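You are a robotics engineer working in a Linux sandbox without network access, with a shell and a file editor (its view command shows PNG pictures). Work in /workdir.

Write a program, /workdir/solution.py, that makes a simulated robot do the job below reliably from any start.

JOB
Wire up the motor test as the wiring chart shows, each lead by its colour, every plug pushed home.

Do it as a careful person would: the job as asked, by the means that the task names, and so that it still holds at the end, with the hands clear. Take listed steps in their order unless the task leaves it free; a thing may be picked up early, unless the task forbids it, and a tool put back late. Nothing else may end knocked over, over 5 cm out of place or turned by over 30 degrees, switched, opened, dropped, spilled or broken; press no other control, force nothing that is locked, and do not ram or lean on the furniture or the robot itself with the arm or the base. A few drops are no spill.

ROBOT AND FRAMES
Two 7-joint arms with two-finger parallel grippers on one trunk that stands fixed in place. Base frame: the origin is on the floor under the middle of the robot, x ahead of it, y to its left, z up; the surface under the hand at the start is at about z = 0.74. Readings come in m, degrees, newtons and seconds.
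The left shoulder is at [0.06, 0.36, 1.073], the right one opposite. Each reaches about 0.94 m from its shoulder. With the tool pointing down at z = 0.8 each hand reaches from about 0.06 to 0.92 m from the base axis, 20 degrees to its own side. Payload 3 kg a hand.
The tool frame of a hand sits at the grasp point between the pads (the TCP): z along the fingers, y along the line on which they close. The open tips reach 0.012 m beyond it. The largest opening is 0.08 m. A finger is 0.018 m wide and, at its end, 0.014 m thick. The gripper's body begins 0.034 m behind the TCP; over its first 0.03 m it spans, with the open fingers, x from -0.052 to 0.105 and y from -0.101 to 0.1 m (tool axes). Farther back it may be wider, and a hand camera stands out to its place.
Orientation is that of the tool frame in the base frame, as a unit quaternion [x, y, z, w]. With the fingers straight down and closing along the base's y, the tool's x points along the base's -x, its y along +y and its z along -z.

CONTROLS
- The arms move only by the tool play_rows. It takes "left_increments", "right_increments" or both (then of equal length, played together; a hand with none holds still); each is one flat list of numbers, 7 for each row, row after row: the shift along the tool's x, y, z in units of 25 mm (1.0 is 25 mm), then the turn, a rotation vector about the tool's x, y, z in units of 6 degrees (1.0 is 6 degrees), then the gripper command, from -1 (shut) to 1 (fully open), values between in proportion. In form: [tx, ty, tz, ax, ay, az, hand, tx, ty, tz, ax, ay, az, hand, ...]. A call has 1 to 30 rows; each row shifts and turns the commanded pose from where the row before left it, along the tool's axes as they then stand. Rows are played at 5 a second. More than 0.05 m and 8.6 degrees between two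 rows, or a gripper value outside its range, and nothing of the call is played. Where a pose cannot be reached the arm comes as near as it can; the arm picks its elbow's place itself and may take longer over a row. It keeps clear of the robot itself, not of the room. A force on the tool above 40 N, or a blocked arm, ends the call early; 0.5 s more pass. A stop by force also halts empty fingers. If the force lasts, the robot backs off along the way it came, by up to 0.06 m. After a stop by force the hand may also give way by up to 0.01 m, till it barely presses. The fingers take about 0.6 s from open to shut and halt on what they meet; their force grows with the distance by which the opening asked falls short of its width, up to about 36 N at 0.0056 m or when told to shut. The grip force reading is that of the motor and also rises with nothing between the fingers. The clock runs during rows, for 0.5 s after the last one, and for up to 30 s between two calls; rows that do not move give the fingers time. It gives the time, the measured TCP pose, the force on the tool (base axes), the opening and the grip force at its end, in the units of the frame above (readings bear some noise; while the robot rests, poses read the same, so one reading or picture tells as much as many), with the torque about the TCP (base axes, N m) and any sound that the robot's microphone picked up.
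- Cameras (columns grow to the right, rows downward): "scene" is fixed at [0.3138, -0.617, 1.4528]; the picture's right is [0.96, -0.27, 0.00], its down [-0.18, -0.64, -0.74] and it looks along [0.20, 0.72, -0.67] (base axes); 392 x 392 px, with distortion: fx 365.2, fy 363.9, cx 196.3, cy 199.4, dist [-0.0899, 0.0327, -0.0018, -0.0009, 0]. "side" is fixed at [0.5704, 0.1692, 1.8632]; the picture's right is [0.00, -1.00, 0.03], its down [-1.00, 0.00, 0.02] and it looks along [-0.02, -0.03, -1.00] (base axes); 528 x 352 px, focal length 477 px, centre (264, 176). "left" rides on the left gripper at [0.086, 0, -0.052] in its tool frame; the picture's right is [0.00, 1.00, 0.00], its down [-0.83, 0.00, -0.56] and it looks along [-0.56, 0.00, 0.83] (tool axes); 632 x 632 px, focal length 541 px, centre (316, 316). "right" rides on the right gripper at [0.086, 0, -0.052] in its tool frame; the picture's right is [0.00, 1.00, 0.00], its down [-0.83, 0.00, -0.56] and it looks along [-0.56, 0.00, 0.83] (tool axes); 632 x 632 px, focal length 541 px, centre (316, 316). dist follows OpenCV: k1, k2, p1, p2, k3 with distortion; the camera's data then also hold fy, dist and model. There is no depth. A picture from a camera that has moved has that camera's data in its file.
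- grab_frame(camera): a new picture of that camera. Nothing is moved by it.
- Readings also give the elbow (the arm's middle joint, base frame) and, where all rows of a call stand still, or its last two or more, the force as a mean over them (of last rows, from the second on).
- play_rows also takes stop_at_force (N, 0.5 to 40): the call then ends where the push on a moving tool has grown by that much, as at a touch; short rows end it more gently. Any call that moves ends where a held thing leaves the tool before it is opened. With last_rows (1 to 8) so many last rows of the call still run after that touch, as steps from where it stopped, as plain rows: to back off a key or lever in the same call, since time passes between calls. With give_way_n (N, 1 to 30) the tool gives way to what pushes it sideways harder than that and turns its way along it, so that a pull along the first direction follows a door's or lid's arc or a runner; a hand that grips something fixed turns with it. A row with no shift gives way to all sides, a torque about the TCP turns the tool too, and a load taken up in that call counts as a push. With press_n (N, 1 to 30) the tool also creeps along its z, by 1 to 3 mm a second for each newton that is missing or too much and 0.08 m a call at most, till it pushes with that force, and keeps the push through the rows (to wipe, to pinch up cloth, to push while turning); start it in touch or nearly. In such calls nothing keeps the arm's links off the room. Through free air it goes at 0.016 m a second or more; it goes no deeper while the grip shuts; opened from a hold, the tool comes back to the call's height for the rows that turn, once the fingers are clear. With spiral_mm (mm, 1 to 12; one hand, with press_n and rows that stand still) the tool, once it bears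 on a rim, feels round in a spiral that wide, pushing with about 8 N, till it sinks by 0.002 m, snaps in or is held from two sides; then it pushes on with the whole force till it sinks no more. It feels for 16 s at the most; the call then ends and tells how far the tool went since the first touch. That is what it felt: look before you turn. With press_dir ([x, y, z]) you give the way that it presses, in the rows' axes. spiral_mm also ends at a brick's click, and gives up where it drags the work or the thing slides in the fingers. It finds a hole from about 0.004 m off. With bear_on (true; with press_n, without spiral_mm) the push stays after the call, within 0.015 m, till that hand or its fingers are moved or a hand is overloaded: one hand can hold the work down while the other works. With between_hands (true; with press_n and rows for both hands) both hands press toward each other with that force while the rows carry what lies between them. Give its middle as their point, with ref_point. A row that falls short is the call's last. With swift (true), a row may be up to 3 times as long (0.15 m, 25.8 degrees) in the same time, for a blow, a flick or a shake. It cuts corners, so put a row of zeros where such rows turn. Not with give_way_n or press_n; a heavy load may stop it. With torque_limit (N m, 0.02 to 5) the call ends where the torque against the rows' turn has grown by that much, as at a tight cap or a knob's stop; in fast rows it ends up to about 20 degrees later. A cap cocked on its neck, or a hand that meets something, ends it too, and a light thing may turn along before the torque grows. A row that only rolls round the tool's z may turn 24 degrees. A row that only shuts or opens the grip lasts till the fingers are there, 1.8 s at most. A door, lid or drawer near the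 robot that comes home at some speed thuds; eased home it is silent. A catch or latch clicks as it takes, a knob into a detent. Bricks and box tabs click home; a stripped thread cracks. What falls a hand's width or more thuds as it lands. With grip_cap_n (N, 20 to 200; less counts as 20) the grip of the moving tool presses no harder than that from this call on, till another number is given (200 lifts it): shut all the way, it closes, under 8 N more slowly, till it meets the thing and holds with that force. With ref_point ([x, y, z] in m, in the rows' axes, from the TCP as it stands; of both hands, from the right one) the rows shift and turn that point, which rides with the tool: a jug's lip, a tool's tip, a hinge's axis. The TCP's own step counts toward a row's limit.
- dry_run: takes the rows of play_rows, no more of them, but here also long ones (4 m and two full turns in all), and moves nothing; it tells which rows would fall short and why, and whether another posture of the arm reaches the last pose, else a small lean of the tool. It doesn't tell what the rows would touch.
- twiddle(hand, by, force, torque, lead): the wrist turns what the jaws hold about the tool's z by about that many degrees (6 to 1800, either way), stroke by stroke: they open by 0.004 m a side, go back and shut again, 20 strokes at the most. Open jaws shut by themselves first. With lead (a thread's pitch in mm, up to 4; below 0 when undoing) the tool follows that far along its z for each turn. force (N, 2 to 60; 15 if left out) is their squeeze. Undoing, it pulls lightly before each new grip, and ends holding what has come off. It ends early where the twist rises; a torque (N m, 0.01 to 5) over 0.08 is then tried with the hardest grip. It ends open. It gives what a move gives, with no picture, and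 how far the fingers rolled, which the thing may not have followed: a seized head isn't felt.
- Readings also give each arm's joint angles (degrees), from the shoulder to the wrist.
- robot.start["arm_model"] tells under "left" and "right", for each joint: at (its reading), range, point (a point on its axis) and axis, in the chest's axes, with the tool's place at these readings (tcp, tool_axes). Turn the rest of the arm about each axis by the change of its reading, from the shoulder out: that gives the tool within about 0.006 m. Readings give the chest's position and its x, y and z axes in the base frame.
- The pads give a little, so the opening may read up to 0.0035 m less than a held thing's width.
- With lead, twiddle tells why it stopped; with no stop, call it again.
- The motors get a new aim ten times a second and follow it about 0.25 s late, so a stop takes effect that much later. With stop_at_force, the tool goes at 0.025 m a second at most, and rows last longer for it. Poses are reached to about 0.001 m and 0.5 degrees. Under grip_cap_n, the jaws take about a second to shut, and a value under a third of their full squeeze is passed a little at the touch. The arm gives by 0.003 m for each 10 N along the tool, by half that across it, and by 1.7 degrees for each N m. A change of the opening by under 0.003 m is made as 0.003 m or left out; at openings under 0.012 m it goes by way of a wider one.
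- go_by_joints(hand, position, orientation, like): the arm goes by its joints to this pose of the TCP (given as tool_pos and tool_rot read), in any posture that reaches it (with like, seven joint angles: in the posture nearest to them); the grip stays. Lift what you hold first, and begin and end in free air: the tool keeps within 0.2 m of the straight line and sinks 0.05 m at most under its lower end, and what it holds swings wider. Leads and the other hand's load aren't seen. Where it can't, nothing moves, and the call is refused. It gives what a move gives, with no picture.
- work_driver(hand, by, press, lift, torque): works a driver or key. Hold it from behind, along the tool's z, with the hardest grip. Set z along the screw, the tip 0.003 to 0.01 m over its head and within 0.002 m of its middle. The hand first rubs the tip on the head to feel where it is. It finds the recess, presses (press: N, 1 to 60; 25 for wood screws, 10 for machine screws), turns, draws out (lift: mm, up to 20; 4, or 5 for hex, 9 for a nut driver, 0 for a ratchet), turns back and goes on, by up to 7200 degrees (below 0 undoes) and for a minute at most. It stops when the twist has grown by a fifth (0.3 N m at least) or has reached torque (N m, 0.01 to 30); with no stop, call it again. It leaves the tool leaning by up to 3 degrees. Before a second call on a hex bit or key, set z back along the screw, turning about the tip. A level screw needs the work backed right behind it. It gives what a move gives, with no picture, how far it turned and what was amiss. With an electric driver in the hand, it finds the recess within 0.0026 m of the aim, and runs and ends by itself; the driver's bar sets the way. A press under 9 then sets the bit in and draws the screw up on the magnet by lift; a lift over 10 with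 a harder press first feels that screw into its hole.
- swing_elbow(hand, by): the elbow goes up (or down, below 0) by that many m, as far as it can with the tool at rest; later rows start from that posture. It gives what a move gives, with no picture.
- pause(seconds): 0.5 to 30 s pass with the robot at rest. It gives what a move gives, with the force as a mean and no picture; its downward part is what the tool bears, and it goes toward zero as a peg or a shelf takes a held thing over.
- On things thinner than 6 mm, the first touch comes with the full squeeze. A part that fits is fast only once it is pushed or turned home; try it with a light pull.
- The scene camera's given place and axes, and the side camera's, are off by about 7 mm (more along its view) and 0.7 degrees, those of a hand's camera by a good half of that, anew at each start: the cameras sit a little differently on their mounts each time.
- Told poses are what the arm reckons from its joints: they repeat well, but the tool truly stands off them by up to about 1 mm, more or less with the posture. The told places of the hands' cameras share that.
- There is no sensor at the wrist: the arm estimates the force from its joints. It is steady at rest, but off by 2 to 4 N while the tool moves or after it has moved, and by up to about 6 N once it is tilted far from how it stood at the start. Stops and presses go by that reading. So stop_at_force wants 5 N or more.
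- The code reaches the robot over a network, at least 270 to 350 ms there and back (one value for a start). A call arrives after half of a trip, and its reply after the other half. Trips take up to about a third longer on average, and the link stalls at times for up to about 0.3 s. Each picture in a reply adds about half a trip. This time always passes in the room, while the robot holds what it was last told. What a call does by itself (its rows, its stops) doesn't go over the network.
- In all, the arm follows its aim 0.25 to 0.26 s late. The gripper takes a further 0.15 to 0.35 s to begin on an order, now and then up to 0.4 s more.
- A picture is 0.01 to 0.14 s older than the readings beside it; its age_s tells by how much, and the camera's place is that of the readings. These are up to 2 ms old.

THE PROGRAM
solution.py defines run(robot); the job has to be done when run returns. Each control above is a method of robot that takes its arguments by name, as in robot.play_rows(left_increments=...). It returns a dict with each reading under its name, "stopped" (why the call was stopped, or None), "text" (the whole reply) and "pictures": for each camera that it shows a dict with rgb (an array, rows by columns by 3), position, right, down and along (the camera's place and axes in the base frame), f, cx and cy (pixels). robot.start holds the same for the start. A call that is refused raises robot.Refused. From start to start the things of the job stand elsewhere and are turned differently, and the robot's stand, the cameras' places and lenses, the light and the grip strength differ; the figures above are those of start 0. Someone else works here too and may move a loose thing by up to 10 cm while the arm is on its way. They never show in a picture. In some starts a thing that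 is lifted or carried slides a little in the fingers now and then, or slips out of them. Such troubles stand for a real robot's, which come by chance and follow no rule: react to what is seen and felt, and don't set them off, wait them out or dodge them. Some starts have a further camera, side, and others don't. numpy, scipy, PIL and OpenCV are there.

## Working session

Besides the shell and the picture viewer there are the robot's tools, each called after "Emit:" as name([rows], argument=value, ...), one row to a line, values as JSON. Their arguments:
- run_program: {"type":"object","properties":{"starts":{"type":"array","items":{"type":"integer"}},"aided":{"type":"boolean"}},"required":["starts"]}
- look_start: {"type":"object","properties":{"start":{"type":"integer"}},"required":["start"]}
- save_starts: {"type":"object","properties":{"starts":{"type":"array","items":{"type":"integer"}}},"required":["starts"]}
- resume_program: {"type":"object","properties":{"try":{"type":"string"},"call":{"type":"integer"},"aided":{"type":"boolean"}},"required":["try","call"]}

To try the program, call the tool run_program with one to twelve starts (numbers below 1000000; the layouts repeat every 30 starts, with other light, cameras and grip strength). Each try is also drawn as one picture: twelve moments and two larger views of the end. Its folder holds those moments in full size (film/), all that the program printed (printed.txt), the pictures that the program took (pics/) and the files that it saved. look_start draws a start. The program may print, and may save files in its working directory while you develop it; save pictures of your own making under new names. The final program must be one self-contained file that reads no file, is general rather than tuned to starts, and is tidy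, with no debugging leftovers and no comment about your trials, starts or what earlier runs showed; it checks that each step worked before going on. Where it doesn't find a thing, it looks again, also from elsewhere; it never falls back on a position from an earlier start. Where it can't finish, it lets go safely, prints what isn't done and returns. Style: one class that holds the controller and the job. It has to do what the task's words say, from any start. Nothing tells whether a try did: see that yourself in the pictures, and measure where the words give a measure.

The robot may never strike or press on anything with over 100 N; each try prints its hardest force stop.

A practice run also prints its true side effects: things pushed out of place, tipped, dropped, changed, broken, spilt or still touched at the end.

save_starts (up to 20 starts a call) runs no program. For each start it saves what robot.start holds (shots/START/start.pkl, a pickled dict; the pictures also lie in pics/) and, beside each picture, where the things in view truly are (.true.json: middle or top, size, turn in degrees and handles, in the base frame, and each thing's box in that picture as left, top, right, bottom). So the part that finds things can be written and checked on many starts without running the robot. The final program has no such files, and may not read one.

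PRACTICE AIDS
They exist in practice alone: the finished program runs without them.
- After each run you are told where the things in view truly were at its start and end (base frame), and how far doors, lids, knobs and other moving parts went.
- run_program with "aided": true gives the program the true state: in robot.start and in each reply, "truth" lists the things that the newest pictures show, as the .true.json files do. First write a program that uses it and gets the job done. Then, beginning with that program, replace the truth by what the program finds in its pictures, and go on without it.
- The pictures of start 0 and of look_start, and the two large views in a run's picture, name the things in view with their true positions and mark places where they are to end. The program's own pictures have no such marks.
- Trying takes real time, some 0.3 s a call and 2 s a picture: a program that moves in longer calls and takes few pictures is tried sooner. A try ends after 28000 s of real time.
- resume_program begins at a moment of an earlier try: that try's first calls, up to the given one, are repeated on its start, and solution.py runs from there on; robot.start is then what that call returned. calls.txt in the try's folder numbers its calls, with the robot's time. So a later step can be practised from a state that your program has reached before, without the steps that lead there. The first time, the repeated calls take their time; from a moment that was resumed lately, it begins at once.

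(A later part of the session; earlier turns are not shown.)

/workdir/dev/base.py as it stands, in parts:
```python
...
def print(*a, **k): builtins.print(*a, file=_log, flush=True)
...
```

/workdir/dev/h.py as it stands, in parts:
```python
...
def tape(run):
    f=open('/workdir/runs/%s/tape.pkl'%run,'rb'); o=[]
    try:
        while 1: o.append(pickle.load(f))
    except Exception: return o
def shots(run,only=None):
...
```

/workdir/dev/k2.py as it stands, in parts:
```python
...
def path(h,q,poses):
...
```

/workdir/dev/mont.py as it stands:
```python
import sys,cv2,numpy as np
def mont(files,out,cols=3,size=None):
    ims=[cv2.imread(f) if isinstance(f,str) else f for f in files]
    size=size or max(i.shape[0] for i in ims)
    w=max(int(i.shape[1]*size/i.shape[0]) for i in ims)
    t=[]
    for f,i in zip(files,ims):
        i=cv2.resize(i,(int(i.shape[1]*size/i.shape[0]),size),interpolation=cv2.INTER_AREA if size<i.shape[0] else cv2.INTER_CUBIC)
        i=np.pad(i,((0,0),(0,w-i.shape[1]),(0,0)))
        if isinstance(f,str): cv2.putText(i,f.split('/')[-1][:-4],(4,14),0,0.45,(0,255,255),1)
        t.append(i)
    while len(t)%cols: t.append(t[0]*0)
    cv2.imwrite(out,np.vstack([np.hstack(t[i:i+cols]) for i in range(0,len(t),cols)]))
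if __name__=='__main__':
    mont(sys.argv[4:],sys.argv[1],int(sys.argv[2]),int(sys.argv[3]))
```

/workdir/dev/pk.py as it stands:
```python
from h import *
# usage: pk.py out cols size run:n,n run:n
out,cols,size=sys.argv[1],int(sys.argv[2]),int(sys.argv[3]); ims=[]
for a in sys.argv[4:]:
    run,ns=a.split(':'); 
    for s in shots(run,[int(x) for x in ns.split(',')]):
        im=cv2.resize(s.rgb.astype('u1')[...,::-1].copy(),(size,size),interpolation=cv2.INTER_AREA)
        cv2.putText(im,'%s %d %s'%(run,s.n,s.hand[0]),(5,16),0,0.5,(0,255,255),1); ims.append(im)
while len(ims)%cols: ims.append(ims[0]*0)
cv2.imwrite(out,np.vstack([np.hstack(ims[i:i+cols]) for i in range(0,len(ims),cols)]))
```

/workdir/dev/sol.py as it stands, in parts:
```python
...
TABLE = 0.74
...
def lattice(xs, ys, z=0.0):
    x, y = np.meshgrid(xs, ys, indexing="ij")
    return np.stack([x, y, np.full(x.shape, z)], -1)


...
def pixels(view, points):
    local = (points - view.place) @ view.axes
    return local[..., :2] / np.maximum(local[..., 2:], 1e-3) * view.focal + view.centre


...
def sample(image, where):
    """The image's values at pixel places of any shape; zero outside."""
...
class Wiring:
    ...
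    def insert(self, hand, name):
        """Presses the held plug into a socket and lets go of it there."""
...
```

```bash
cd /workdir/runs && grep -v "   fingers\| peck\|calibrate\|dots" 042_start86/log.txt | awk '$1>=324 && $1<=620' | cut -c1-190 | grep -v "   move\|swing" | head -60; cd ../dev; python3 pk.py ../v/a.png 4 400 042_start86:164,186,212,216,240,254,262,297,308,330,332,334
```

```text
326  744 insert supply NEG left yaw -178.9461495395924
330  754 held score 2.85 sides 0.19 face 0.79 front [ 2.4 -0.8 21.2] slant 16.5 TRUE []
330  754 ring [-3.5 -1.5  0. ] 0.41
332  758 held score 3.55 sides 0.31 face 0.81 front [-0.7 -0.5 23.2] slant 12.7 TRUE []
332  758    crossing 0.81
332  758 ring [0.1 0.4 0. ] 0.18
374  813 press 26 False [0.7237 0.1584 0.793 ] F [ 5.3  0.  10.5] w 0.0112
375  814 rise -0.50  None
377  816 held score 0.00 sides 0.25 face 0.21 front [ 3.   0.9 20.5] slant 12.7 TRUE []
380  822 press 30 False [0.7258 0.1574 0.7894] F [ 0.4  1.  30.2] w 0.0112
381  823 rise 0.00  None
383  825 held score 0.00 sides 0.11 face 0.36 front [ 0.8  0.1 20.5] slant -0.6 TRUE []
386  831 press 30 False [0.7258 0.1573 0.7894] F [-1.7 -1.4 31.2] w 0.0112
387  832 rise 0.00  None
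389  834 held score 0.00 sides 0.04 face 0.26 front [ 0.8 -0.9 20.9] slant 0.2 TRUE []
391  837 STOP stopped in row 1 (left hand): the force on the tool passed its limit at 40 N (the readings are from after the stop); the commanded pose is now the measured one
391  837 SLID the black plug fell out of its socket
394  850 SETBACK the black plug slipped out of the fingers 
395  853 HEARD thud
411  878 box ammeter [(([ 0.731, -0.153]), 0, (1.18)), (([ 0.706, -0.169]), 65, (0.67)), (([ 0.74, -0.12]), -23, (0.45))]
411  878 seated {'stand D': 0.97, 'voltmeter POS': 0.61, 'voltmeter NEG': 0.72, 'stand C': 0.96, 'stand A': 0.98}
411  878 ===== green ['voltmeter POS']
437  940 SETBACK no green plug could be found and taken 
437  940 ===== green ['voltmeter POS']
461  992 SETBACK no green plug could be found and taken 
475 1012 box ammeter [(([ 0.731, -0.152]), 0, (1.18)), (([ 0.705, -0.17 ]), 68, (0.68)), (([ 0.738, -0.121]), -24, (0.45))]
475 1012 box voltmeter [(([ 0.54 , -0.108]), -19, (1.05)), (([ 0.556, -0.066]), -43, (0.79)), (([ 0.538, -0.146]), 13, (0.73))]
475 1012 seated {'stand D': 0.97, 'stand C': 0.96, 'stand A': 0.98}
475 1012 ===== green ['voltmeter POS']
500 1082 SETBACK no green plug could be found and taken 
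500 1082 ===== green ['voltmeter POS']
524 1134 SETBACK no green plug could be found and taken 
524 1134 ===== green ['voltmeter POS']
548 1188 SETBACK no green plug could be found and taken 
562 1208 box ammeter [(([ 0.731, -0.153]), 0, (1.17)), (([ 0.705, -0.17 ]), 68, (0.67)), (([ 0.739, -0.12 ]), -24, (0.45))]
562 1208 seated {'stand D': 0.97, 'stand C': 0.97, 'stand A': 0.98}
562 1208 ===== green ['voltmeter POS']
587 1272 SETBACK no green plug could be found and taken 
587 1272 ===== purple ['voltmeter NEG']
613 1332 grasp purple right [ 0.5527 -0.08    0.8062] [16.  0.  0.]  [ 0.5527 -0.08    0.8062] cost 25.4 score 0.27 [ 0.5527 -0.08    0.797 ] -164 TRUE []
620 1346 held score 0.00 sides 0.50 face 0.71 front [15.3  0.3  8.8] slant 90.0 TRUE []
```

View /workdir/v/a.png

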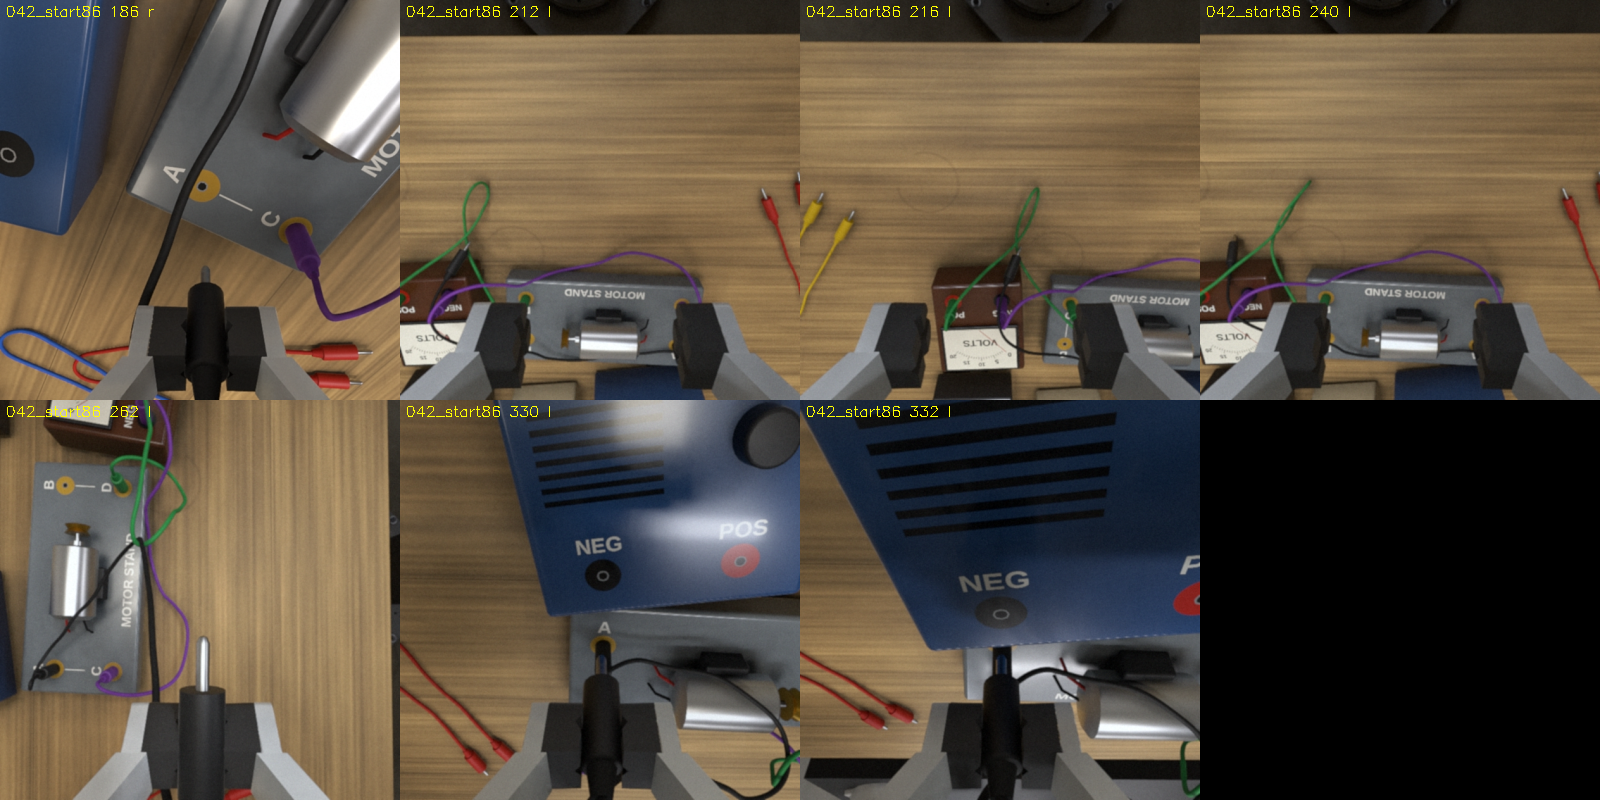

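```bash
cd /workdir/runs && grep -v "   fingers\| peck\|calibrate\|dots\|swing\|   move\|crossing\| ring\| rise" 042_start89/log.txt | cut -c1-190 | head -60
```

```text
 12   13 box supply [(([0.794, 0.059]), -2, (0.63)), (([0.732, 0.051]), 9, (-0.1)), (([0.748, 0.08 ]), -18, (-0.12))]
 12   13 box switch [(([ 0.815, -0.083]), -3, (1.27)), (([ 0.827, -0.114]), 36, (0.63)), (([ 0.823, -0.053]), -36, (0.64))]
 12   13 box ammeter [(([ 0.806, -0.208]), 0, (1.19)), (([ 0.607, -0.216]), -3, (0.91)), (([ 0.818, -0.177]), -24, (0.46))]
 12   13 box voltmeter [(([ 0.607, -0.216]), -3, (1.19)), (([ 0.613, -0.185]), -27, (0.58)), (([ 0.607, -0.248]), 24, (0.58))]
 12   13 box stand [(([ 0.674, -0.01 ]), 0, (0.99)), (([0.665, 0.025]), 8, (0.52)), (([ 0.669, -0.041]), 3, (0.38))]
 15   39 chart 0.008292955651040702 ['bla', 'red', 'red', 'yel', 'blu', 'yel'] [('pur', (0.108)), ('bla', (0.065)), ('gre', (0.109)), ('blu', (0.065)), ('pur', (0.113)), ('gre', (0.113))]
 15   39 {'black': ['supply NEG', 'stand A'], 'red': ['supply POS', 'switch IN'], 'yellow': ['switch OUT', 'ammeter POS'], 'blue': ['ammeter NEG', 'stand B'], 'green': ['stand D', 'voltmeter
 15   39 seated {}
 15   39 ===== green ['stand D', 'voltmeter POS']
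 17   56 grasp green left [0.6152 0.1927 0.7551] [-17.   0.   0.]  [0.6152 0.1927 0.7551] cost 21.4 score 0.71 [0.6152 0.1927 0.7459] 163 TRUE []
 21   65 outward {'stand', 'supply'} 8 [0.8042 0.1877 0.8101] 0.85
 22   67 STOP stopped in row 6 (left hand): the force on the tool passed its limit at 40 N (the readings are from after the stop); the commanded pose is now the measured one
 22   67 SETBACK an arm did not get where it was sent 
 23   68 spot [0.46  0.02  0.746] cost 0.0 room 0.135 apart 0.098 anchor 0.240 cramped 0.000
 25   72 HEARD thud
 49  117 box supply [(([0.779, 0.043]), 13, (0.62)), (([0.755, 0.023]), 66, (0.3)), (([0.729, 0.033]), 10, (0.19))]
 49  117 box ammeter [(([ 0.805, -0.208]), 0, (1.19)), (([ 0.606, -0.216]), -3, (0.8)), (([ 0.816, -0.177]), -24, (0.43))]
 49  117 seated {}
 49  117 ===== red ['supply POS', 'switch IN']
 52  151 grasp red left [0.5322 0.0951 0.755 ] [-1.  0.  0.]  [0.5322 0.0951 0.755 ] cost 8.3 score 0.96 [0.5322 0.0951 0.7458] 179 TRUE []
 56  159 outward {'stand'} 9 [0.6798 0.1711 0.773 ] 0.85
 67  189 spot [0.68  0.24  0.746] cost 0.1 room 0.129 apart 0.063 anchor 0.255 cramped 0.000
 68  189 held score 3.25 sides 0.57 face 0.93 front [8.7 0.3 2.7] slant 160.1 TRUE []
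 69  192 spot [0.44  0.24  0.746] cost 0.0 room 0.115 apart 0.164 anchor 0.240 cramped 0.000
 90  227 box ammeter [(([ 0.805, -0.208]), 0, (1.19)), (([ 0.607, -0.216]), -4, (0.81)), (([ 0.818, -0.178]), -24, (0.44))]
 90  227 seated {}
 90  227 ===== green ['stand D', 'voltmeter POS']
 94  255 grasp green right [0.6152 0.1421 0.755 ] [-22.   0.   0.]  [0.6152 0.1421 0.755 ] cost 2.0 score 0.90 [0.6152 0.1421 0.7458] 158 TRUE []
 99  265 STOP stopped in row 7 (right hand): the held thing left the tool; the commanded pose is now the measured one
 99  265 SETBACK the green plug slipped out of the fingers 
100  267 ===== green ['stand D', 'voltmeter POS']
115  305 grasp green left [0.6071 0.1624 0.7567] [-0.  0.  0.] SHOVE [0.607  0.0662 0.7567] cost 26.0 score 0.89 [0.617  0.1023 0.746 ] -144 TRUE []
117  308 STOP stopped in row 4 (left hand): the force on the tool changed by as much as was asked; the commanded pose now lies on the row's line, as far along as the tool got
118  309 STOP stopped in row 2 (left hand): the force on the tool changed by as much as was asked; the commanded pose now lies on the row's line, as far along as the tool got
118  309 SETBACK the green plug could not be lifted where it lay 
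139  348 box ammeter [(([ 0.805, -0.208]), 0, (1.15)), (([ 0.606, -0.216]), -3, (0.8)), (([ 0.816, -0.179]), -20, (0.43))]
139  348 box stand [(([ 0.664, -0.005]), -174, (0.94)), (([0.643, 0.029]), 9, (0.53)), (([ 0.659, -0.039]), 12, (0.36))]
139  348 seated {}
139  348 ===== purple ['stand C', 'voltmeter NEG']
143  378 grasp purple right [ 0.6053 -0.3918  0.7551] [-5.  0.  0.]  [ 0.6053 -0.3918  0.7551] cost 2.1 score 0.80 [ 0.6053 -0.3918  0.7459] 175 TRUE []
149  391 spot [ 0.44  -0.36   0.746] cost 0.0 room 0.115 apart 0.062 anchor 0.241 cramped 0.000
152  398 held score 3.70 sides 0.62 face 1.00 front [14.3 -0.8  8.8] slant 89.4 TRUE []
157  408 held score 0.00 sides 0.96 face 1.00 front [-0.5 -0.1 22.9] slant -0.4 TRUE []
162  420 insert voltmeter NEG right yaw 179.45441092604818
165  429 held score 3.55 sides 0.67 face 1.00 front [-0.7  0.  23.1] slant 0.5 TRUE []
167  432 held score 3.73 sides 0.82 face 1.00 front [ 0.  -0.2 22. ] slant 2.0 TRUE []
172  441 press 26 True [ 0.6082 -0.1857  0.776 ] F [-1.8 -1.1 24.7] w 0.0114
173  442 home voltmeter NEG True [ 1.   0.2 14.6] tip_error 2.4
175  447 ===== purple ['stand C']
181  459 grasp purple right [ 0.4731 -0.4276  0.7551] [74.  0.  0.]  [ 0.4731 -0.4276  0.7551] cost 1.7 score 0.84 [ 0.4731 -0.4276  0.7459] -106 TRUE []
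189  476 held score 3.96 sides 0.71 face 1.00 front [11.7 -0.5  9.5] slant 89.0 TRUE []
194  485 held score 0.00 sides 1.00 face 1.00 front [-1.2 -0.6 22.7] slant -0.2 TRUE []
199  495 insert stand C right yaw 169.24250153699913
203  505 held score 3.24 sides 0.67 face 1.00 front [ 1.4  0.3 21.8] slant 0.2 TRUE []
205  508 held score 3.52 sides 0.83 face 1.00 front [ 1.3  0.1 21.7] slant 0.3 TRUE []
213  521 press 26 True [ 0.7048 -0.0963  0.7596] F [ 0.2 -1.7 25.6] w 0.0114
214  522 home stand C True [ 1.3  0.7 13.6] tip_error 2.1
216  528 ===== green ['stand D', 'voltmeter POS']
241  584 grasp green left [0.6121 0.0998 0.788 ] [35. -6.  0.]  [0.6121 0.0998 0.788 ] cost 10.1 score 0.77 [0.6127 0.099  0.7788] -145 TRUE []
246  594 HEARD thud
```

View /workdir/runs/042_start89/film.png

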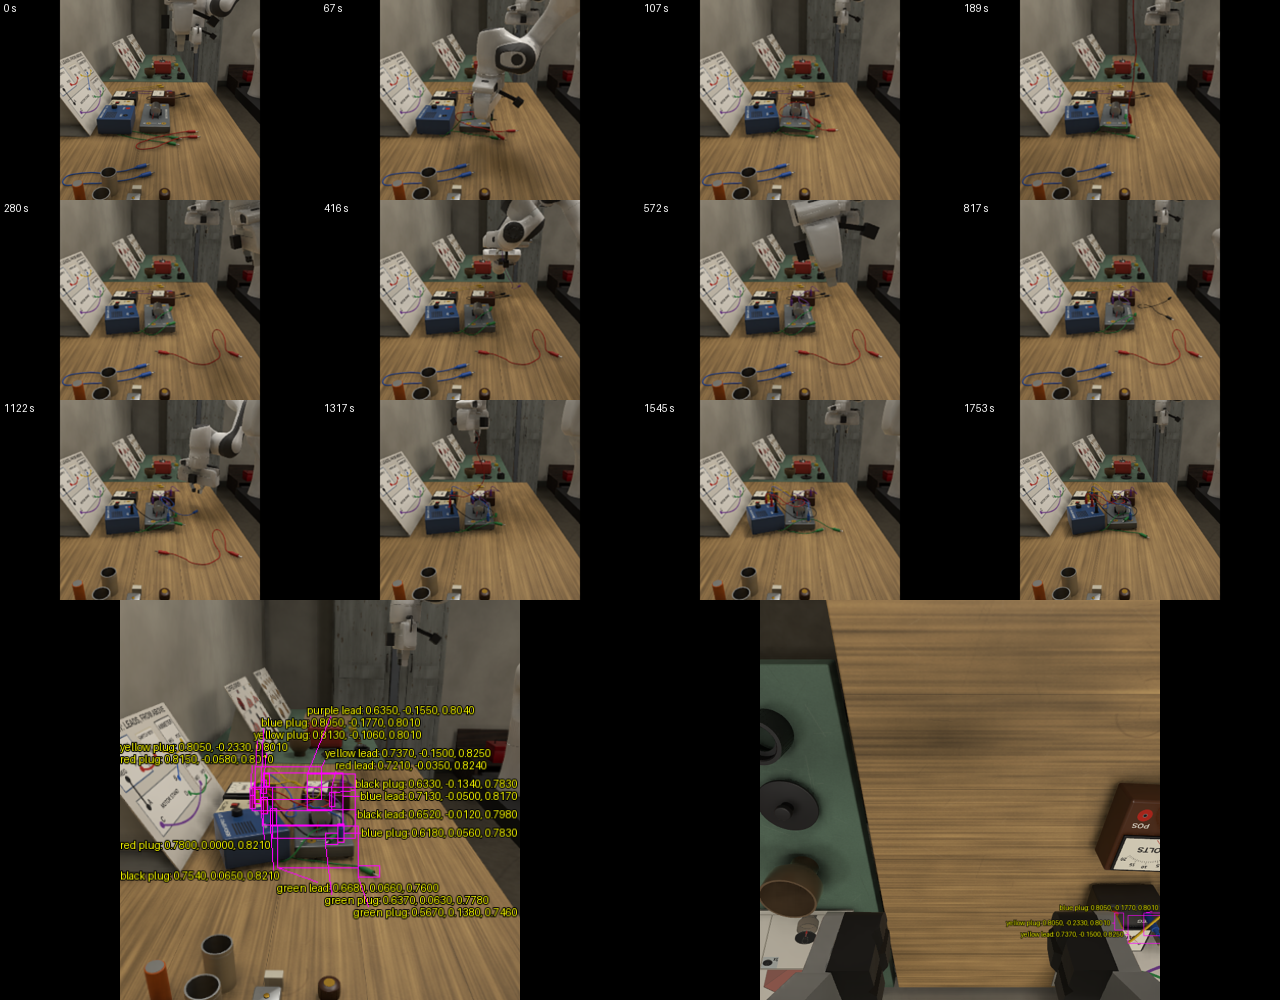

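```bash
cd /workdir/runs && awk '$1>=15 && $1<=100' 042_start89/log.txt | grep "move\|fingers\|STOP\|outward\|HEARD" | cut -c1-165 | grep -v "1.0511\|1\.1 *\]" | head -50; cd ../dev; python3 - <<'E'
from h import *
print([s.n for s in shots('042_start89')][:60])
E
ls ../runs/042_start89/film | head -20; grep -h "outward" ../runs/0[234]*_start{29,59,89}/log.txt 2>/dev/null| cut -c1-120
```

```text
 16   56    move left [0.6147 0.1924 0.8552] [-17.   0.   0.] err [ 1.8  1.  -1.5] F [-0.2  1.5  2.5] w 0.0201 q [ 11  24   6 121  -4  35   2]
 18   59    move left [0.6152 0.1927 0.7901] [-17.   0.   0.] err [-0.  -0.2  0.4] F [-1.1  0.5  1.3] w 0.0201 q [ 14  32   3 120  -4  29   2]
 19   62    move left [0.6152 0.1927 0.7551] [-17.   0.   0.] err [-0.5  0.2  0.6] F [-1.   1.1  3.9] w 0.0201 q [ 14  37   3 118  -4  25   2]
 20   63    fingers left 0 0.0114 23.8
 21   65    move left [0.6152 0.1927 0.8051] [-17.   0.   0.] err [-1.2  0.1 -0.5] F [-1.1  0.4 -0.8] w 0.0118 q [ 13  30   3 120  -3  30   1]
 21   65 outward {'stand', 'supply'} 8 [0.8042 0.1877 0.8101] 0.85
 22   67 STOP stopped in row 6 (left hand): the force on the tool passed its limit at 40 N (the readings are from after the stop); the commanded pose is now the meas
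 23   68    move left [0.6275 0.1922 0.95  ] [-18.   0.  -0.] err [ 0.5 -0.5 -1.3] F [ 1.4  0.8 -5. ] w 0.0118 q [ 13  16   4 117  -2  47   0]
 24   70    move left [0.628  0.1917 0.97  ] [-18.   0.  -0.] err [ 0.5 -0.2 -0.8] F [ 4.1  0.  -5.9] w 0.0118 q [ 13  14   4 116  -2  50   0]
 25   72 HEARD thud
 26   74    move left [0.46   0.02   0.7955] [46.  0.  0.] err [ 0.9  2.4 -0.9] F [-0.1  1.3  0.4] w 0.0 q [ 32  26   7 131  -8  24  91]
 27   77    move left [0.46   0.02   0.7575] [46.  0.  0.] err [-0.2  0.6 -0.4] F [0.7 1.2 1.8] w 0.0 q [ 34  31   6 130  -8  19  92]
 28   78    fingers left 0.026 0.0258 0.0
 29   80    move left [0.4598 0.0207 0.87  ] [45. -0.  0.] err [ 0.2  0.7 -0.1] F [-0.6  0.  -0.7] w 0.0258 q [ 31  15   9 133  -4  32  88]
 32   89    move right [ 0.5746 -0.36    1.1541] [ 0.  0. 22.] err [-0.4  0.3 -0.2] F [-1.2 -0.6 -1.7] w 0.0441 q [-12   6  12  96  -1 100   1]
 37   99    move left [0.6346 0.24   1.1541] [ 0.  0. 22.] err [-0.6 -0.5 -2.6] F [0.  1.7 1.2] w 0.0441 q [ -3  22  18  76  -1 105  14]
 42  109    move left [0.3542 0.2    1.1171] [0. 0. 3.] err [ 0.4 -0.1  0.6] F [-1.2  0.  -0.4] w 0.0441 q [ -3 -43  25 146  18  78  11]
 42  109    move right [ 0.3542 -0.14    1.1171] [0. 0. 3.] err [ 0.1  0.  -0.9] F [-0.7  0.1 -1.4] w 0.0441 q [  0 -38  30 142  20  76  19]
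 47  117    move left [0.3646 0.4    1.1541] [ 0.  0. 22.] err [-0.3  0.4  0.2] F [-0.1  1.5  1.2] w 0.0441 q [-15 -31   8 134   0  99 -10]
 47  117    move right [ 0.3646 -0.12    1.1541] [ 0.  0. 22.] err [0.8 0.2 0.7] F [-0.4 -0.3 -1.8] w 0.0441 q [ -1 -21  29 124  19  96  23]
 54  156    move left [0.5322 0.0951 0.755 ] [-1.  0.  0.] err [ 0.3 -0.2 -0.5] F [-0.4 -0.4  2.1] w 0.0201 q [  8  35  18 125 -28  23  48]
 55  158    fingers left 0 0.0106 24.0
 56  159    move left [0.5322 0.0951 0.805 ] [-1.  0.  0.] err [-0.3  0.2  0.4] F [-0.8 -0.4 -0.2] w 0.0106 q [  4  28  23 128 -22  28  44]
 56  159 outward {'stand'} 9 [0.6798 0.1711 0.773 ] 0.85
 57  163    move left [0.6798 0.1711 0.85  ] [-1.  0.  0.] err [0.2 0.6 0.3] F [-1.5 -0.6  0.4] w 0.0106 q [ -4  36  22 104 -20  43  28]
 58  167    move right [0.6795 0.0201 0.849 ] [ 90.   0. -25.] err [ 0.3  0.3 -0.5] F [-1.6  0.2 -0.6] w 0.0699 q [ 12  45  19  93  16  34 -78]
 59  169    move right [0.6795 0.0201 0.804 ] [ 90.   0. -25.] err [ 0.2 -0.  -1.7] F [-1.5  0.8  1.4] w 0.0699 q [ 13  50  19  92  16  31 -79]
 60  171    fingers right 0 0.0418 23.7
 61  173    move right [0.6795 0.0201 0.826 ] [ 90.   0. -25.] err [-0.1 -2.  -0.9] F [ -4.1  -2.1 -17.1] w 0.0418 q [ 12  47  20  93  16  32 -78]
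 64  180    move left [0.6227 0.1894 1.32  ] [20.  0.  0.] err [-0.7 -0.4 -0.1] F [ 0.2  0.4 -0.2] w 0.0106 q [ 19  10  -2  68   0 101  36]
 65  182    move right [0.6795 0.0201 0.802 ] [ 90.   0. -25.] err [0.1 0.3 4.3] F [-5.7  2.  -6.7] w 0.0418 q [ 12  50  20  92  16  30 -79]
 66  184    fingers right 0.07 0.0699 0.0
 69  192    move left [0.6633 0.2432 1.22  ] [20.  0.  0.] err [-0.7  0.6  0.8] F [-0.8  1.5  0.4] w 0.0106 q [15 10 -4 83  1 87 31]
 70  195    move left [0.44   0.24   0.8262] [0. 0. 0.] err [-0.9  0.9 -0.3] F [-1.3  0.7  0.9] w 0.0106 q [ 18   7   0 156   0  17  18]
 71  198    move left [0.44   0.24   0.7882] [0. 0. 0.] err [ 0.3 -0.   0.7] F [-0.5  0.6  2.4] w 0.0106 q [ 18  14   0 155   0  11  18]
 72  199    fingers left 0.026 0.0258 0.0
 73  201    move left [0.4403 0.24   0.87  ] [-0.  0.  0.] err [-0.4  0.  -0.5] F [-0.3  0.  -0.1] w 0.0258 q [ 17  -2   0 157   0  25  17]
 74  202    move left [0.4399 0.24   0.95  ] [-0.  0. -0.] err [0.5 0.3 0.6] F [-1.  -0.7 -0.6] w 0.0258 q [ 17 -14   0 155   0  40  17]
 77  209    move left [0.5746 0.47   1.1541] [ 0.  0. 22.] err [ 0.7 -0.3 -1.9] F [-0.1  0.8  0.9] w 0.0437 q [  7   9 -19  93  -2 100 -12]
 77  209    move right [ 0.5746 -0.36    1.1541] [ 0.  0. 22.] err [-0.  -0.6 -0.3] F [-2.4 -0.1 -1. ] w 0.0441 q [-12   6  13  96  -1 100   1]
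 80  213    move left [0.6346 0.24   1.1541] [ 0.  0. 22.] err [0.2 1.  1.5] F [-0.2 -0.2  0.1] w 0.0437 q [ 17  22  -9  75   7 106   9]
 80  213    move right [ 0.6346 -0.1     1.1541] [ 0.  0. 22.] err [0.3 0.1 0.4] F [-0.9  0.4 -1.7] w 0.0441 q [  8  33  21  60  -1 109  28]
 83  217    move left [0.3542 0.2    1.1171] [0. 0. 3.] err [ 1.1  0.  -1.3] F [-1.   0.7  1.2] w 0.0437 q [ 27 -39   0 148   2  74  27]
 83  217    move right [ 0.3542 -0.14    1.1171] [0. 0. 3.] err [ 1.4 -1.5  0.4] F [ 0.1 -0.3 -1.7] w 0.0441 q [ 10 -35  22 142  14  74  23]
 88  227    move left [0.3646 0.4    1.1541] [ 0.  0. 22.] err [-0.7 -0.4 -0.4] F [0.5 0.8 1.5] w 0.0437 q [ 16 -33 -18 134  -8 100   3]
 88  227    move right [ 0.3646 -0.12    1.1541] [ 0.  0. 22.] err [-0.7  0.5 -2. ] F [ 0.4 -1.6 -2. ] w 0.0441 q [ -2 -22  29 124  19  96  22]
 93  255    move right [0.6125 0.1436 0.8552] [-22.   0.   0.] err [0.9 0.8 1.5] F [ 0.1 -1.2 -0.4] w 0.0198 q [44 50 -2 74  2 56 64]
 95  258    move right [0.6152 0.1421 0.79  ] [-22.   0.   0.] err [-0.6  0.1 -0.8] F [-0.9 -0.3  0.5] w 0.0198 q [43 57 -2 72  2 51 64]
 96  260    move right [0.6152 0.1421 0.755 ] [-22.   0.   0.] err [-0.6 -0.3 -0.7] F [-1.8 -0.1 -0.1] w 0.0198 q [43 61 -2 70  2 49 64]
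 97  261    fingers right 0 0.0106 23.9
[2, 3, 5, 6, 8, 9, 11, 12, 15, 17, 33, 34, 38, 39, 43, 44, 48, 49, 52, 68, 78, 79, 81, 82, 84, 85, 89, 90, 94, 102, 104, 108, 112, 123, 124, 128, 129, 133, 134, 138, 139, 143, 152, 157, 165, 167, 178, 181, 189, 194, 203, 205, 219, 221, 225, 229, 231, 233, 237, 239]
00_0s.png
01_67s.png
02_107s.png
03_189s.png
04_280s.png
05_416s.png
06_572s.png
07_817s.png
08_1122s.png
09_1317s.png
10_1545s.png
11_1753s.png
 15   39 outward ('stand', np.int64(24)) 8 [0.6807 0.1337 0.773 ] 0.82
 67  131 outward ('voltmeter', np.int64(27)) 8 [ 0.6412 -0.2951  0.791 ] 0.82
 18   59 outward {'stand', 'supply'} 8 [0.7994 0.1886 0.8101] 0.85
240  552 outward {'voltmeter'} 9 [ 0.6381 -0.3302  0.791 ] 0.85
 21   54 outward {'supply', 'stand'} 8 [0.8013 0.1889 0.81  ] 0.85
206  456 outward {'voltmeter'} 9 [ 0.6396 -0.3294  0.791 ] 0.85
 21   65 outward {'stand', 'supply'} 8 [0.8042 0.1877 0.8101] 0.85
 56  159 outward {'stand'} 9 [0.6798 0.1711 0.773 ] 0.85
326  785 outward {'voltmeter'} 9 [ 0.6394 -0.3265  0.791 ] 0.85
```

```bash
cd /workdir/dev && python3 - <<'E'
from h import *
ims=[]
def crop(s,pt,half=0.17,z=TABLE,size=500):
    G=lattice(np.linspace(pt[0]+half,pt[0]-half,size),np.linspace(pt[1]+half,pt[1]-half,size),z)
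    im=np.clip(sample(s.rgb,pixels(s,G))*1.5,0,255).astype('u1')[...,::-1].copy(); cv2.putText(im,'%d'%s.n,(5,16),0,0.6,(0,255,255),1); return im
S={s.n:s for s in shots('042_start89',[5,8,17,38,43,81,84,94,102,128,133])}
for n in (5,8): ims.append(crop(S[n],(0.69,0.12)))
ims.append(cv2.resize(S[17].rgb.astype('u1')[...,::-1].copy(),(500,500)))
for n in (38,43,81,84,128,133): ims.append(crop(S[n],(0.69,0.12)))
cv2.imwrite('../v/a.png',np.vstack([np.hstack(ims[i:i+3]) for i in range(0,9,3)]))
E
cd ../runs; for r in 033_start29 034_start29; do echo $r; awk '$1>=15 && $1<=36' $r/log.txt | grep "grasp\|move\|outward\|STOP" | cut -c1-150; done; python3 -c "
import sys; sys.path.insert(0,'/workdir/dev')
from h import *
t=tape('042_start89'); print(t[22][2]['text'][:900])"
```

```text
033_start29
 15   53    move left [0.6167 0.1915 0.7901] [-16.   0.   0.] err [-1.1  0.  -0.2] F [-0.3 -0.7 -0.1] w 0.0199 q [  7  33   9 120 -10  28   7]
 16   56    move left [0.6167 0.1915 0.7551] [-16.   0.   0.] err [0.6 0.4 1. ] F [-0.6  0.   1. ] w 0.0202 q [  8  37   8 118 -10  25   8]
 18   59    move left [0.6167 0.1915 0.8051] [-16.   0.   0.] err [-0.4 -0.6 -0.4] F [ 0.4  0.6 -4.2] w 0.0109 q [  8  31   9 120 -10  30   7]
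 18   59 outward {'stand', 'supply'} 8 [0.7994 0.1886 0.8101] 0.85
 19   62    move left [0.7994 0.1886 0.85  ] [-17.   0.   0.] err [ 0.3  0.6 -0.6] F [-1.  -0.3  0. ] w 0.0106 q [ 7 54  8 69 -8 58  0]
 20   66    move right [0.6799 0.018  0.849 ] [ 90.   0. -25.] err [ 1.3 -0.6 -2.2] F [-0.4 -0.4  0.9] w 0.07 q [ 12  45  19  94  16  34 -77]
 21   69    move right [0.6799 0.018  0.804 ] [ 90.   0. -25.] err [ 0.7 -0.2  1.5] F [-1.1 -0.2  0.8] w 0.07 q [ 12  50  19  92  16  30 -79]
 23   73    move right [0.6799 0.018  0.826 ] [ 90.   0. -25.] err [ 1.4 -0.5 -0.2] F [ -1.3  -2.6 -15.3] w 0.042 q [ 12  47  20  93  16  32 -78]
 24   75    move left [0.7996 0.1891 0.97  ] [-17.   0.   0.] err [ 0.6 -0.2 -0.4] F [ 1.   0.6 -5.4] w 0.0106 q [ 7 46  9 65 -7 70 -1]
 25   79    move left [0.6329 0.2276 1.32  ] [20.  0.  0.] err [-0.4 -2.1  0.7] F [ 1.8 -0.8 -3.4] w 0.0106 q [ 10  11   5  67  -1 102  34]
 26   81    move right [0.6799 0.018  0.802 ] [ 90.   0. -25.] err [0.9 0.5 3.3] F [ 0.3  4.  -9.2] w 0.0417 q [ 12  50  20  92  16  30 -79]
 28   87    move right [ 0.42 -0.48  1.1 ] [90.  0.  0.] err [ -0.4  -5.6 -11.6] F [0.4 1.3 1. ] w 0.0697 q [ -18  -30   -1  146    1   64 -110]
 30   92    move left [0.4027 0.0533 1.22  ] [20.  0.  0.] err [-0.1 -0.7  1.5] F [ 0.1  1.9 -1.3] w 0.0106 q [ 21 -19  18 116   6  83  57]
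 33   99    move left [0.44   0.26   0.7947] [-90.   0.   0.] err [-0.8  0.8  0.2] F [-0.7  0.   0.8] w 0.0109 q [ 22  13  -6 156   7  11 -81]
 34  102    move left [0.44   0.26   0.7567] [-90.   0.   0.] err [ 0.5 -0.   0.8] F [-0.7  0.6  2.6] w 0.0106 q [ 20  21  -3 154   9   6 -81]
 36  105    move left [0.4402 0.2598 0.87  ] [-90.  -0.   0.] err [ 0.3  0.5 -0.2] F [-1.2 -0.7 -1.4] w 0.0258 q [ 24  -2 -10 158  -2  25 -74]
034_start29
 16   46    move left [0.6171 0.1876 0.8552] [-18.   0.   0.] err [ 1.9  1.5 -0.2] F [-1.4  0.6 -0.2] w 0.0199 q [ 14  24   3 120  -2  35   0]
 17   46 grasp green left [0.6172 0.192  0.7551] [-17.   0.   0.]  0 cost 15.4 score 0.65 [0.6172 0.192  0.7459] 163 TRUE [([0.613, 0.193, 0.746], -19
 18   48    move left [0.6172 0.192  0.7901] [-17.   0.   0.] err [ 0.  -0.5 -0.3] F [-0.7 -0.1  0.3] w 0.0199 q [ 14  32   2 119  -3  29   2]
 19   51    move left [0.6172 0.192  0.7551] [-17.   0.   0.] err [0.9 1.1 0.9] F [-1.2 -1.8  1.6] w 0.0202 q [ 14  37   2 118  -3  25   2]
 21   54    move left [0.6172 0.192  0.8051] [-17.   0.   0.] err [-0.2 -0.  -0.9] F [-0.5  0.2 -1.8] w 0.0109 q [ 14  31   2 120  -3  30   2]
 21   54 outward {'supply', 'stand'} 8 [0.8013 0.1889 0.81  ] 0.85
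 22   57    move left [0.8013 0.1889 0.85  ] [-17.   0.   0.] err [-0.7 -1.1  1.4] F [-1.   0.8 -0.6] w 0.0109 q [12 54  2 69 -2 57 -3]
 23   62    move right [0.68   0.0181 0.849 ] [ 89.   0. -25.] err [-0.2  1.1  1.3] F [-0.4 -0.7  0.7] w 0.07 q [ 12  44  19  94  17  34 -78]
 24   64    move right [0.68   0.0181 0.804 ] [ 89.   0. -25.] err [ 0.5 -0.6  0. ] F [-0.2 -1.9  2.8] w 0.07 q [ 12  50  19  92  17  30 -80]
 26   68    move right [0.68   0.0181 0.826 ] [ 89.   0. -25.] err [-0.3  0.2  0.3] F [ -1.   -0.5 -15.5] w 0.0417 q [ 12  47  20  93  17  32 -79]
 27   70    move left [0.8006 0.188  0.97  ] [-17.   0.   0.] err [ 1.2 -0.6  0.3] F [-0.1 -1.  -1.8] w 0.0106 q [12 46  2 64 -2 70 -3]
 28   73    move left [0.6328 0.227  1.32  ] [20.  0.  0.] err [-0.2 -0.7 -0.6] F [-0.3  0.8 -0.4] w 0.0106 q [ 15  11  -2  67   0 102  32]
 29   75    move right [0.68   0.0181 0.802 ] [ 89.   0. -25.] err [0.7 1.1 2.7] F [ -1.4   2.9 -10.6] w 0.042 q [ 13  50  19  92  16  30 -78]
 31   83    move right [ 0.42 -0.48  1.1 ] [90.  0.  0.] err [ 3.7 -3.2 -6. ] F [-1.3  1.2  0. ] w 0.0697 q [ -17  -30   -2  145    0   65 -109]
 33   88    move left [0.4027 0.0533 1.22  ] [20.  0.  0.] err [ 0.3 -0.6 -0.3] F [ 0.1  0.6 -0.7] w 0.0106 q [ 27 -18  13 116   4  82  59]
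 35   94    move left [0.44   0.26   0.7955] [-90.   0.   0.] err [-0.5  0.7  1.1] F [ 1.   0.5 -1. ] w 0.0109 q [ 25  13  -8 156   9  12 -82]
 36   96    move left [0.44   0.26   0.7575] [-90.   0.   0.] err [ 0.9  0.3 -0.2] F [-0.2  0.4  2. ] w 0.0106 q [ 20  21  -3 154  12   5 -84]
clock: 66.9
left_tool_pos: [0.6275, 0.1922, 0.8499]
left_tool_rot: [0.153, 0.988, 0.002, 0.003]
left_ft_force: [-0.9, 0.2, 1.1]
left_ft_torque: [-0.15, -0.07, 0.06]
left_opening: 0.0118
left_grasp_force: 24.3
left_joint angles: [13.2, 26.0, 3.3, 118.5, -3.0, 35.3, 1.0]
left_elbow: [0.2659, 0.307, 1.3209]
right_tool_pos: [0.4202, -0.4798, 1.1001]
right_tool_rot: [-0.707, 0.707, -0.001, 0.001]
right_ft_force: [-1.4, -0.2, -0.1]
right_ft_torque: [-0.14, -0.14, -0.1]
right_opening: 0.0441
right_grasp_force: 0.0
right_joint angles: [-16.5, -31.3, -1.7, 145.0, -1.0, 66.2, -107.5]
right_elbow: [-0.0308, -0.3361, 1.3858]
left joints allow a turn about the tool's z of: [240.0, -160.0]
chest position: [-0.0, 0.0003, 1.073]
chest axes: [[1.0, 0.0002, -0.0001], [-0.0002, 1.0, -0.0001], [0.0001, 0.0001, 1.0]]
stops so far: 1, the hardest at 40 N
stopped in row 6 (left hand): the force on the tool pas
```

View /workdir/v/a.png

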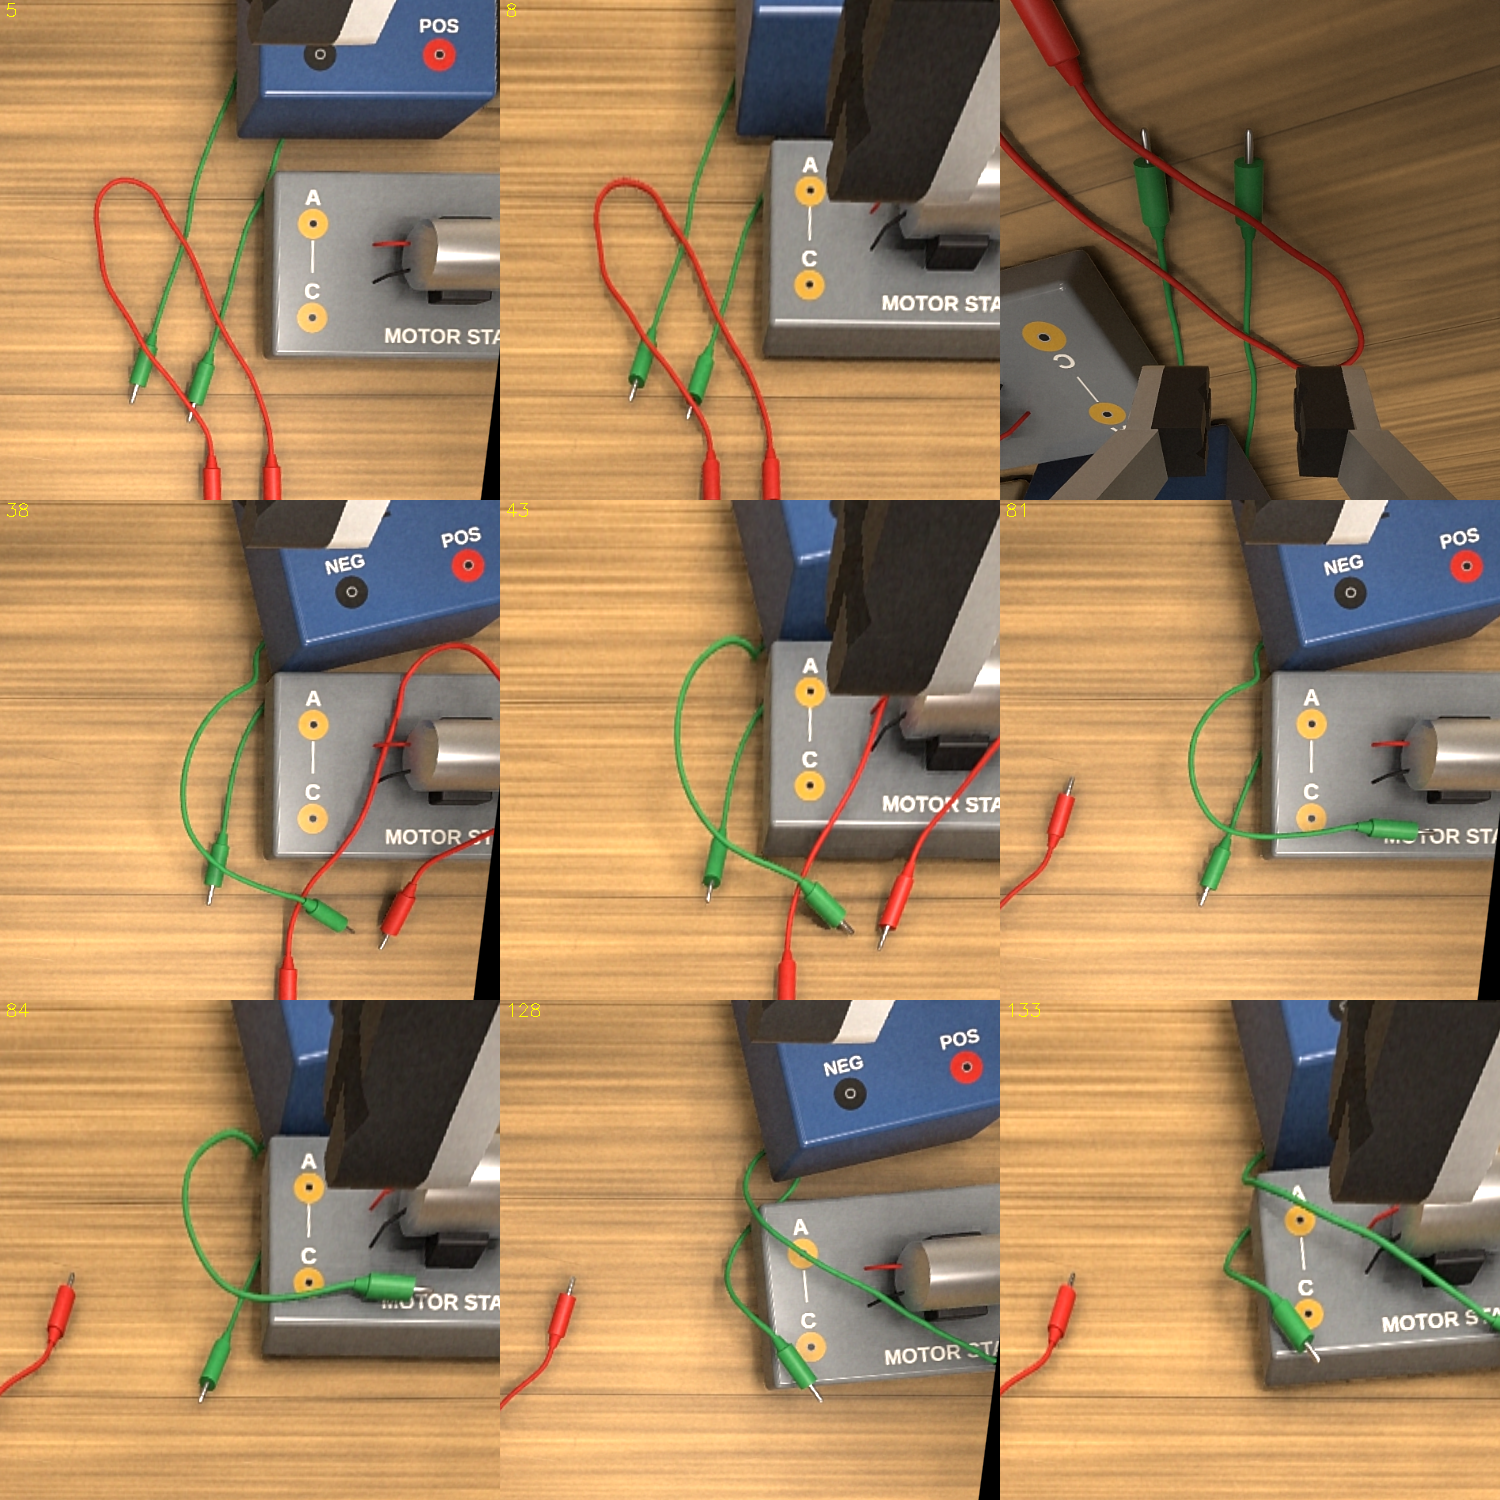

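```bash
cd /workdir/dev && python3 - <<'E'
from h import *
ims=[]
def crop(s,pt,half=0.17,z=0.79,size=500):
    G=lattice(np.linspace(pt[0]+half,pt[0]-half,size),np.linspace(pt[1]+half,pt[1]-half,size),z)
    im=np.clip(sample(s.rgb,pixels(s,G))*1.5,0,255).astype('u1')[...,::-1].copy(); cv2.putText(im,'%d'%s.n,(5,16),0,0.6,(0,255,255),1); return im
S={s.n:s for s in shots('042_start86',[126,127,130,138,143,165,174,179,186,216,220,227])}
print(S.keys())
for n in (138,165,174,179):
    im=cv2.resize(np.clip(S[n].rgb*1.4,0,255).astype('u1')[...,::-1].copy(),(500,500)); cv2.putText(im,'%d'%n,(5,16),0,0.6,(0,255,255),1); ims.append(im)
for n in (216,227): ims.append(crop(S[n],(0.55,-0.1),0.15))
cv2.imwrite('../v/a.png',np.vstack([np.hstack(ims[i:i+3]) for i in range(0,6,3)]))
print(tape('042_start89')[22][2]['text'][850:1500])
E
awk '$1>=165 && $1<=185' ../runs/042_start86/log.txt | grep "move\|fingers" | cut -c1-150
```

```text
dict_keys([127, 130, 138, 143, 165, 174, 179, 186, 216, 220, 227])
ed in row 6 (left hand): the force on the tool passed its limit at 40 N (the readings are from after the stop); the commanded pose is now the measured one
166  375    move right [ 0.6447 -0.2668  0.7899] [-3.  6.  0.] err [-0.2 -0.1 -0.3] F [-1.8 -0.3 -1.3] w 0.0204 q [  4  34   4 118   8  28   4]
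167  378    move right [ 0.6447 -0.2668  0.7549] [-3.  6.  0.] err [-0.3  0.3 -0.2] F [-1.4  0.4 -0.4] w 0.0204 q [  5  38   4 116   8  25   4]
168  379    fingers right 0 0.0104 28.9
169  381    move right [ 0.6447 -0.2668  0.8049] [-3.  6.  0.] err [-0.2 -0.3  0.5] F [-0.5 -0.6 -2.1] w 0.0104 q [  5  31   4 118   8  30   4]
170  384    move right [ 0.6445 -0.2671  0.97  ] [-3.  0.  0.] err [ 0.3  0.  -0.6] F [-1.1 -0.5 -2.4] w 0.0104 q [  9  14   0 116   0  50  12]
171  387    move right [ 0.5951 -0.2749  1.32  ] [-20.   0.   0.] err [ 0.2 -0.3 -0.1] F [-0.5 -1.4 -2.1] w 0.0104 q [ 9  1  0 81  0 99 29]
172  390    move right [0.3875 0.022  1.22  ] [-20.   0.   0.] err [1.3 1.4 0.5] F [ 1.2  1.2 -0.6] w 0.0104 q [ 25 -11  22 108   4  82  66]
173  394    move right [ 0.55   -0.0787  1.0279] [-90.   0.  33.] err [-0.3  0.7 -0.5] F [-0.4  1.5 -1.4] w 0.0104 q [ 14   2  10 128  44  46  84]
173  394    move left [0.55   0.1516 1.0794] [-90.   0. -77.] err [-0.7  0.5 -0.6] F [0.6 1.5 2.4] w 0.024 q [   9    1   -7  132   82   79 -132]
175  398    move left [ 0.5497 -0.0428  1.0347] [-90.   0. -77.] err [-0.   0.2  0.4] F [-0.6  1.3  2.8] w 0.024 q [  22   13    6  123  100   61 -136
176  400    fingers left 0 0.0024 28.6
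177  402    fingers right 0.03 0.0296 0.0
178  406    move right [ 0.5497 -0.0757  1.0176] [-90.   0. 127.] err [ 0.6 -0.1  0.6] F [-2.7  1.6 -2.5] w 0.0296 q [ -1  35  10 124 108 117  22]
180  408    fingers right 0 0.0112 28.8
181  410    fingers left 0.026 0.0264 0.1
182  411    move left [0.5497 0.0156 1.0482] [-90.   0. -77.] err [0.2 0.5 0.3] F [0.4 0.7 3.7] w 0.0264 q [  18    8    3  128   95   66 -134]
183  415    move right [ 0.5499 -0.075   1.0179] [-45.   0.   0.] err [ 0.  -0.3 -0.1] F [ 0.8 -1.3 -0.9] w 0.0112 q [ 28   6   2 119   0  54  76]
183  415    move left [0.42 0.48 1.1 ] [-90.   0.   0.] err [-0.3 -0.7 -1. ] F [ 0.  -0.1  1.5] w 0.0264 q [ -14  -32   -4  145   -2   66 -107]
185  421    move right [0.6408 0.156  0.8698] [115.   0.   4.] err [ 0.4 -0.6  0.2] F [-1.2  0.1  0.3] w 0.0112 q [ 41  58   3  58  -8  65 -70]
```

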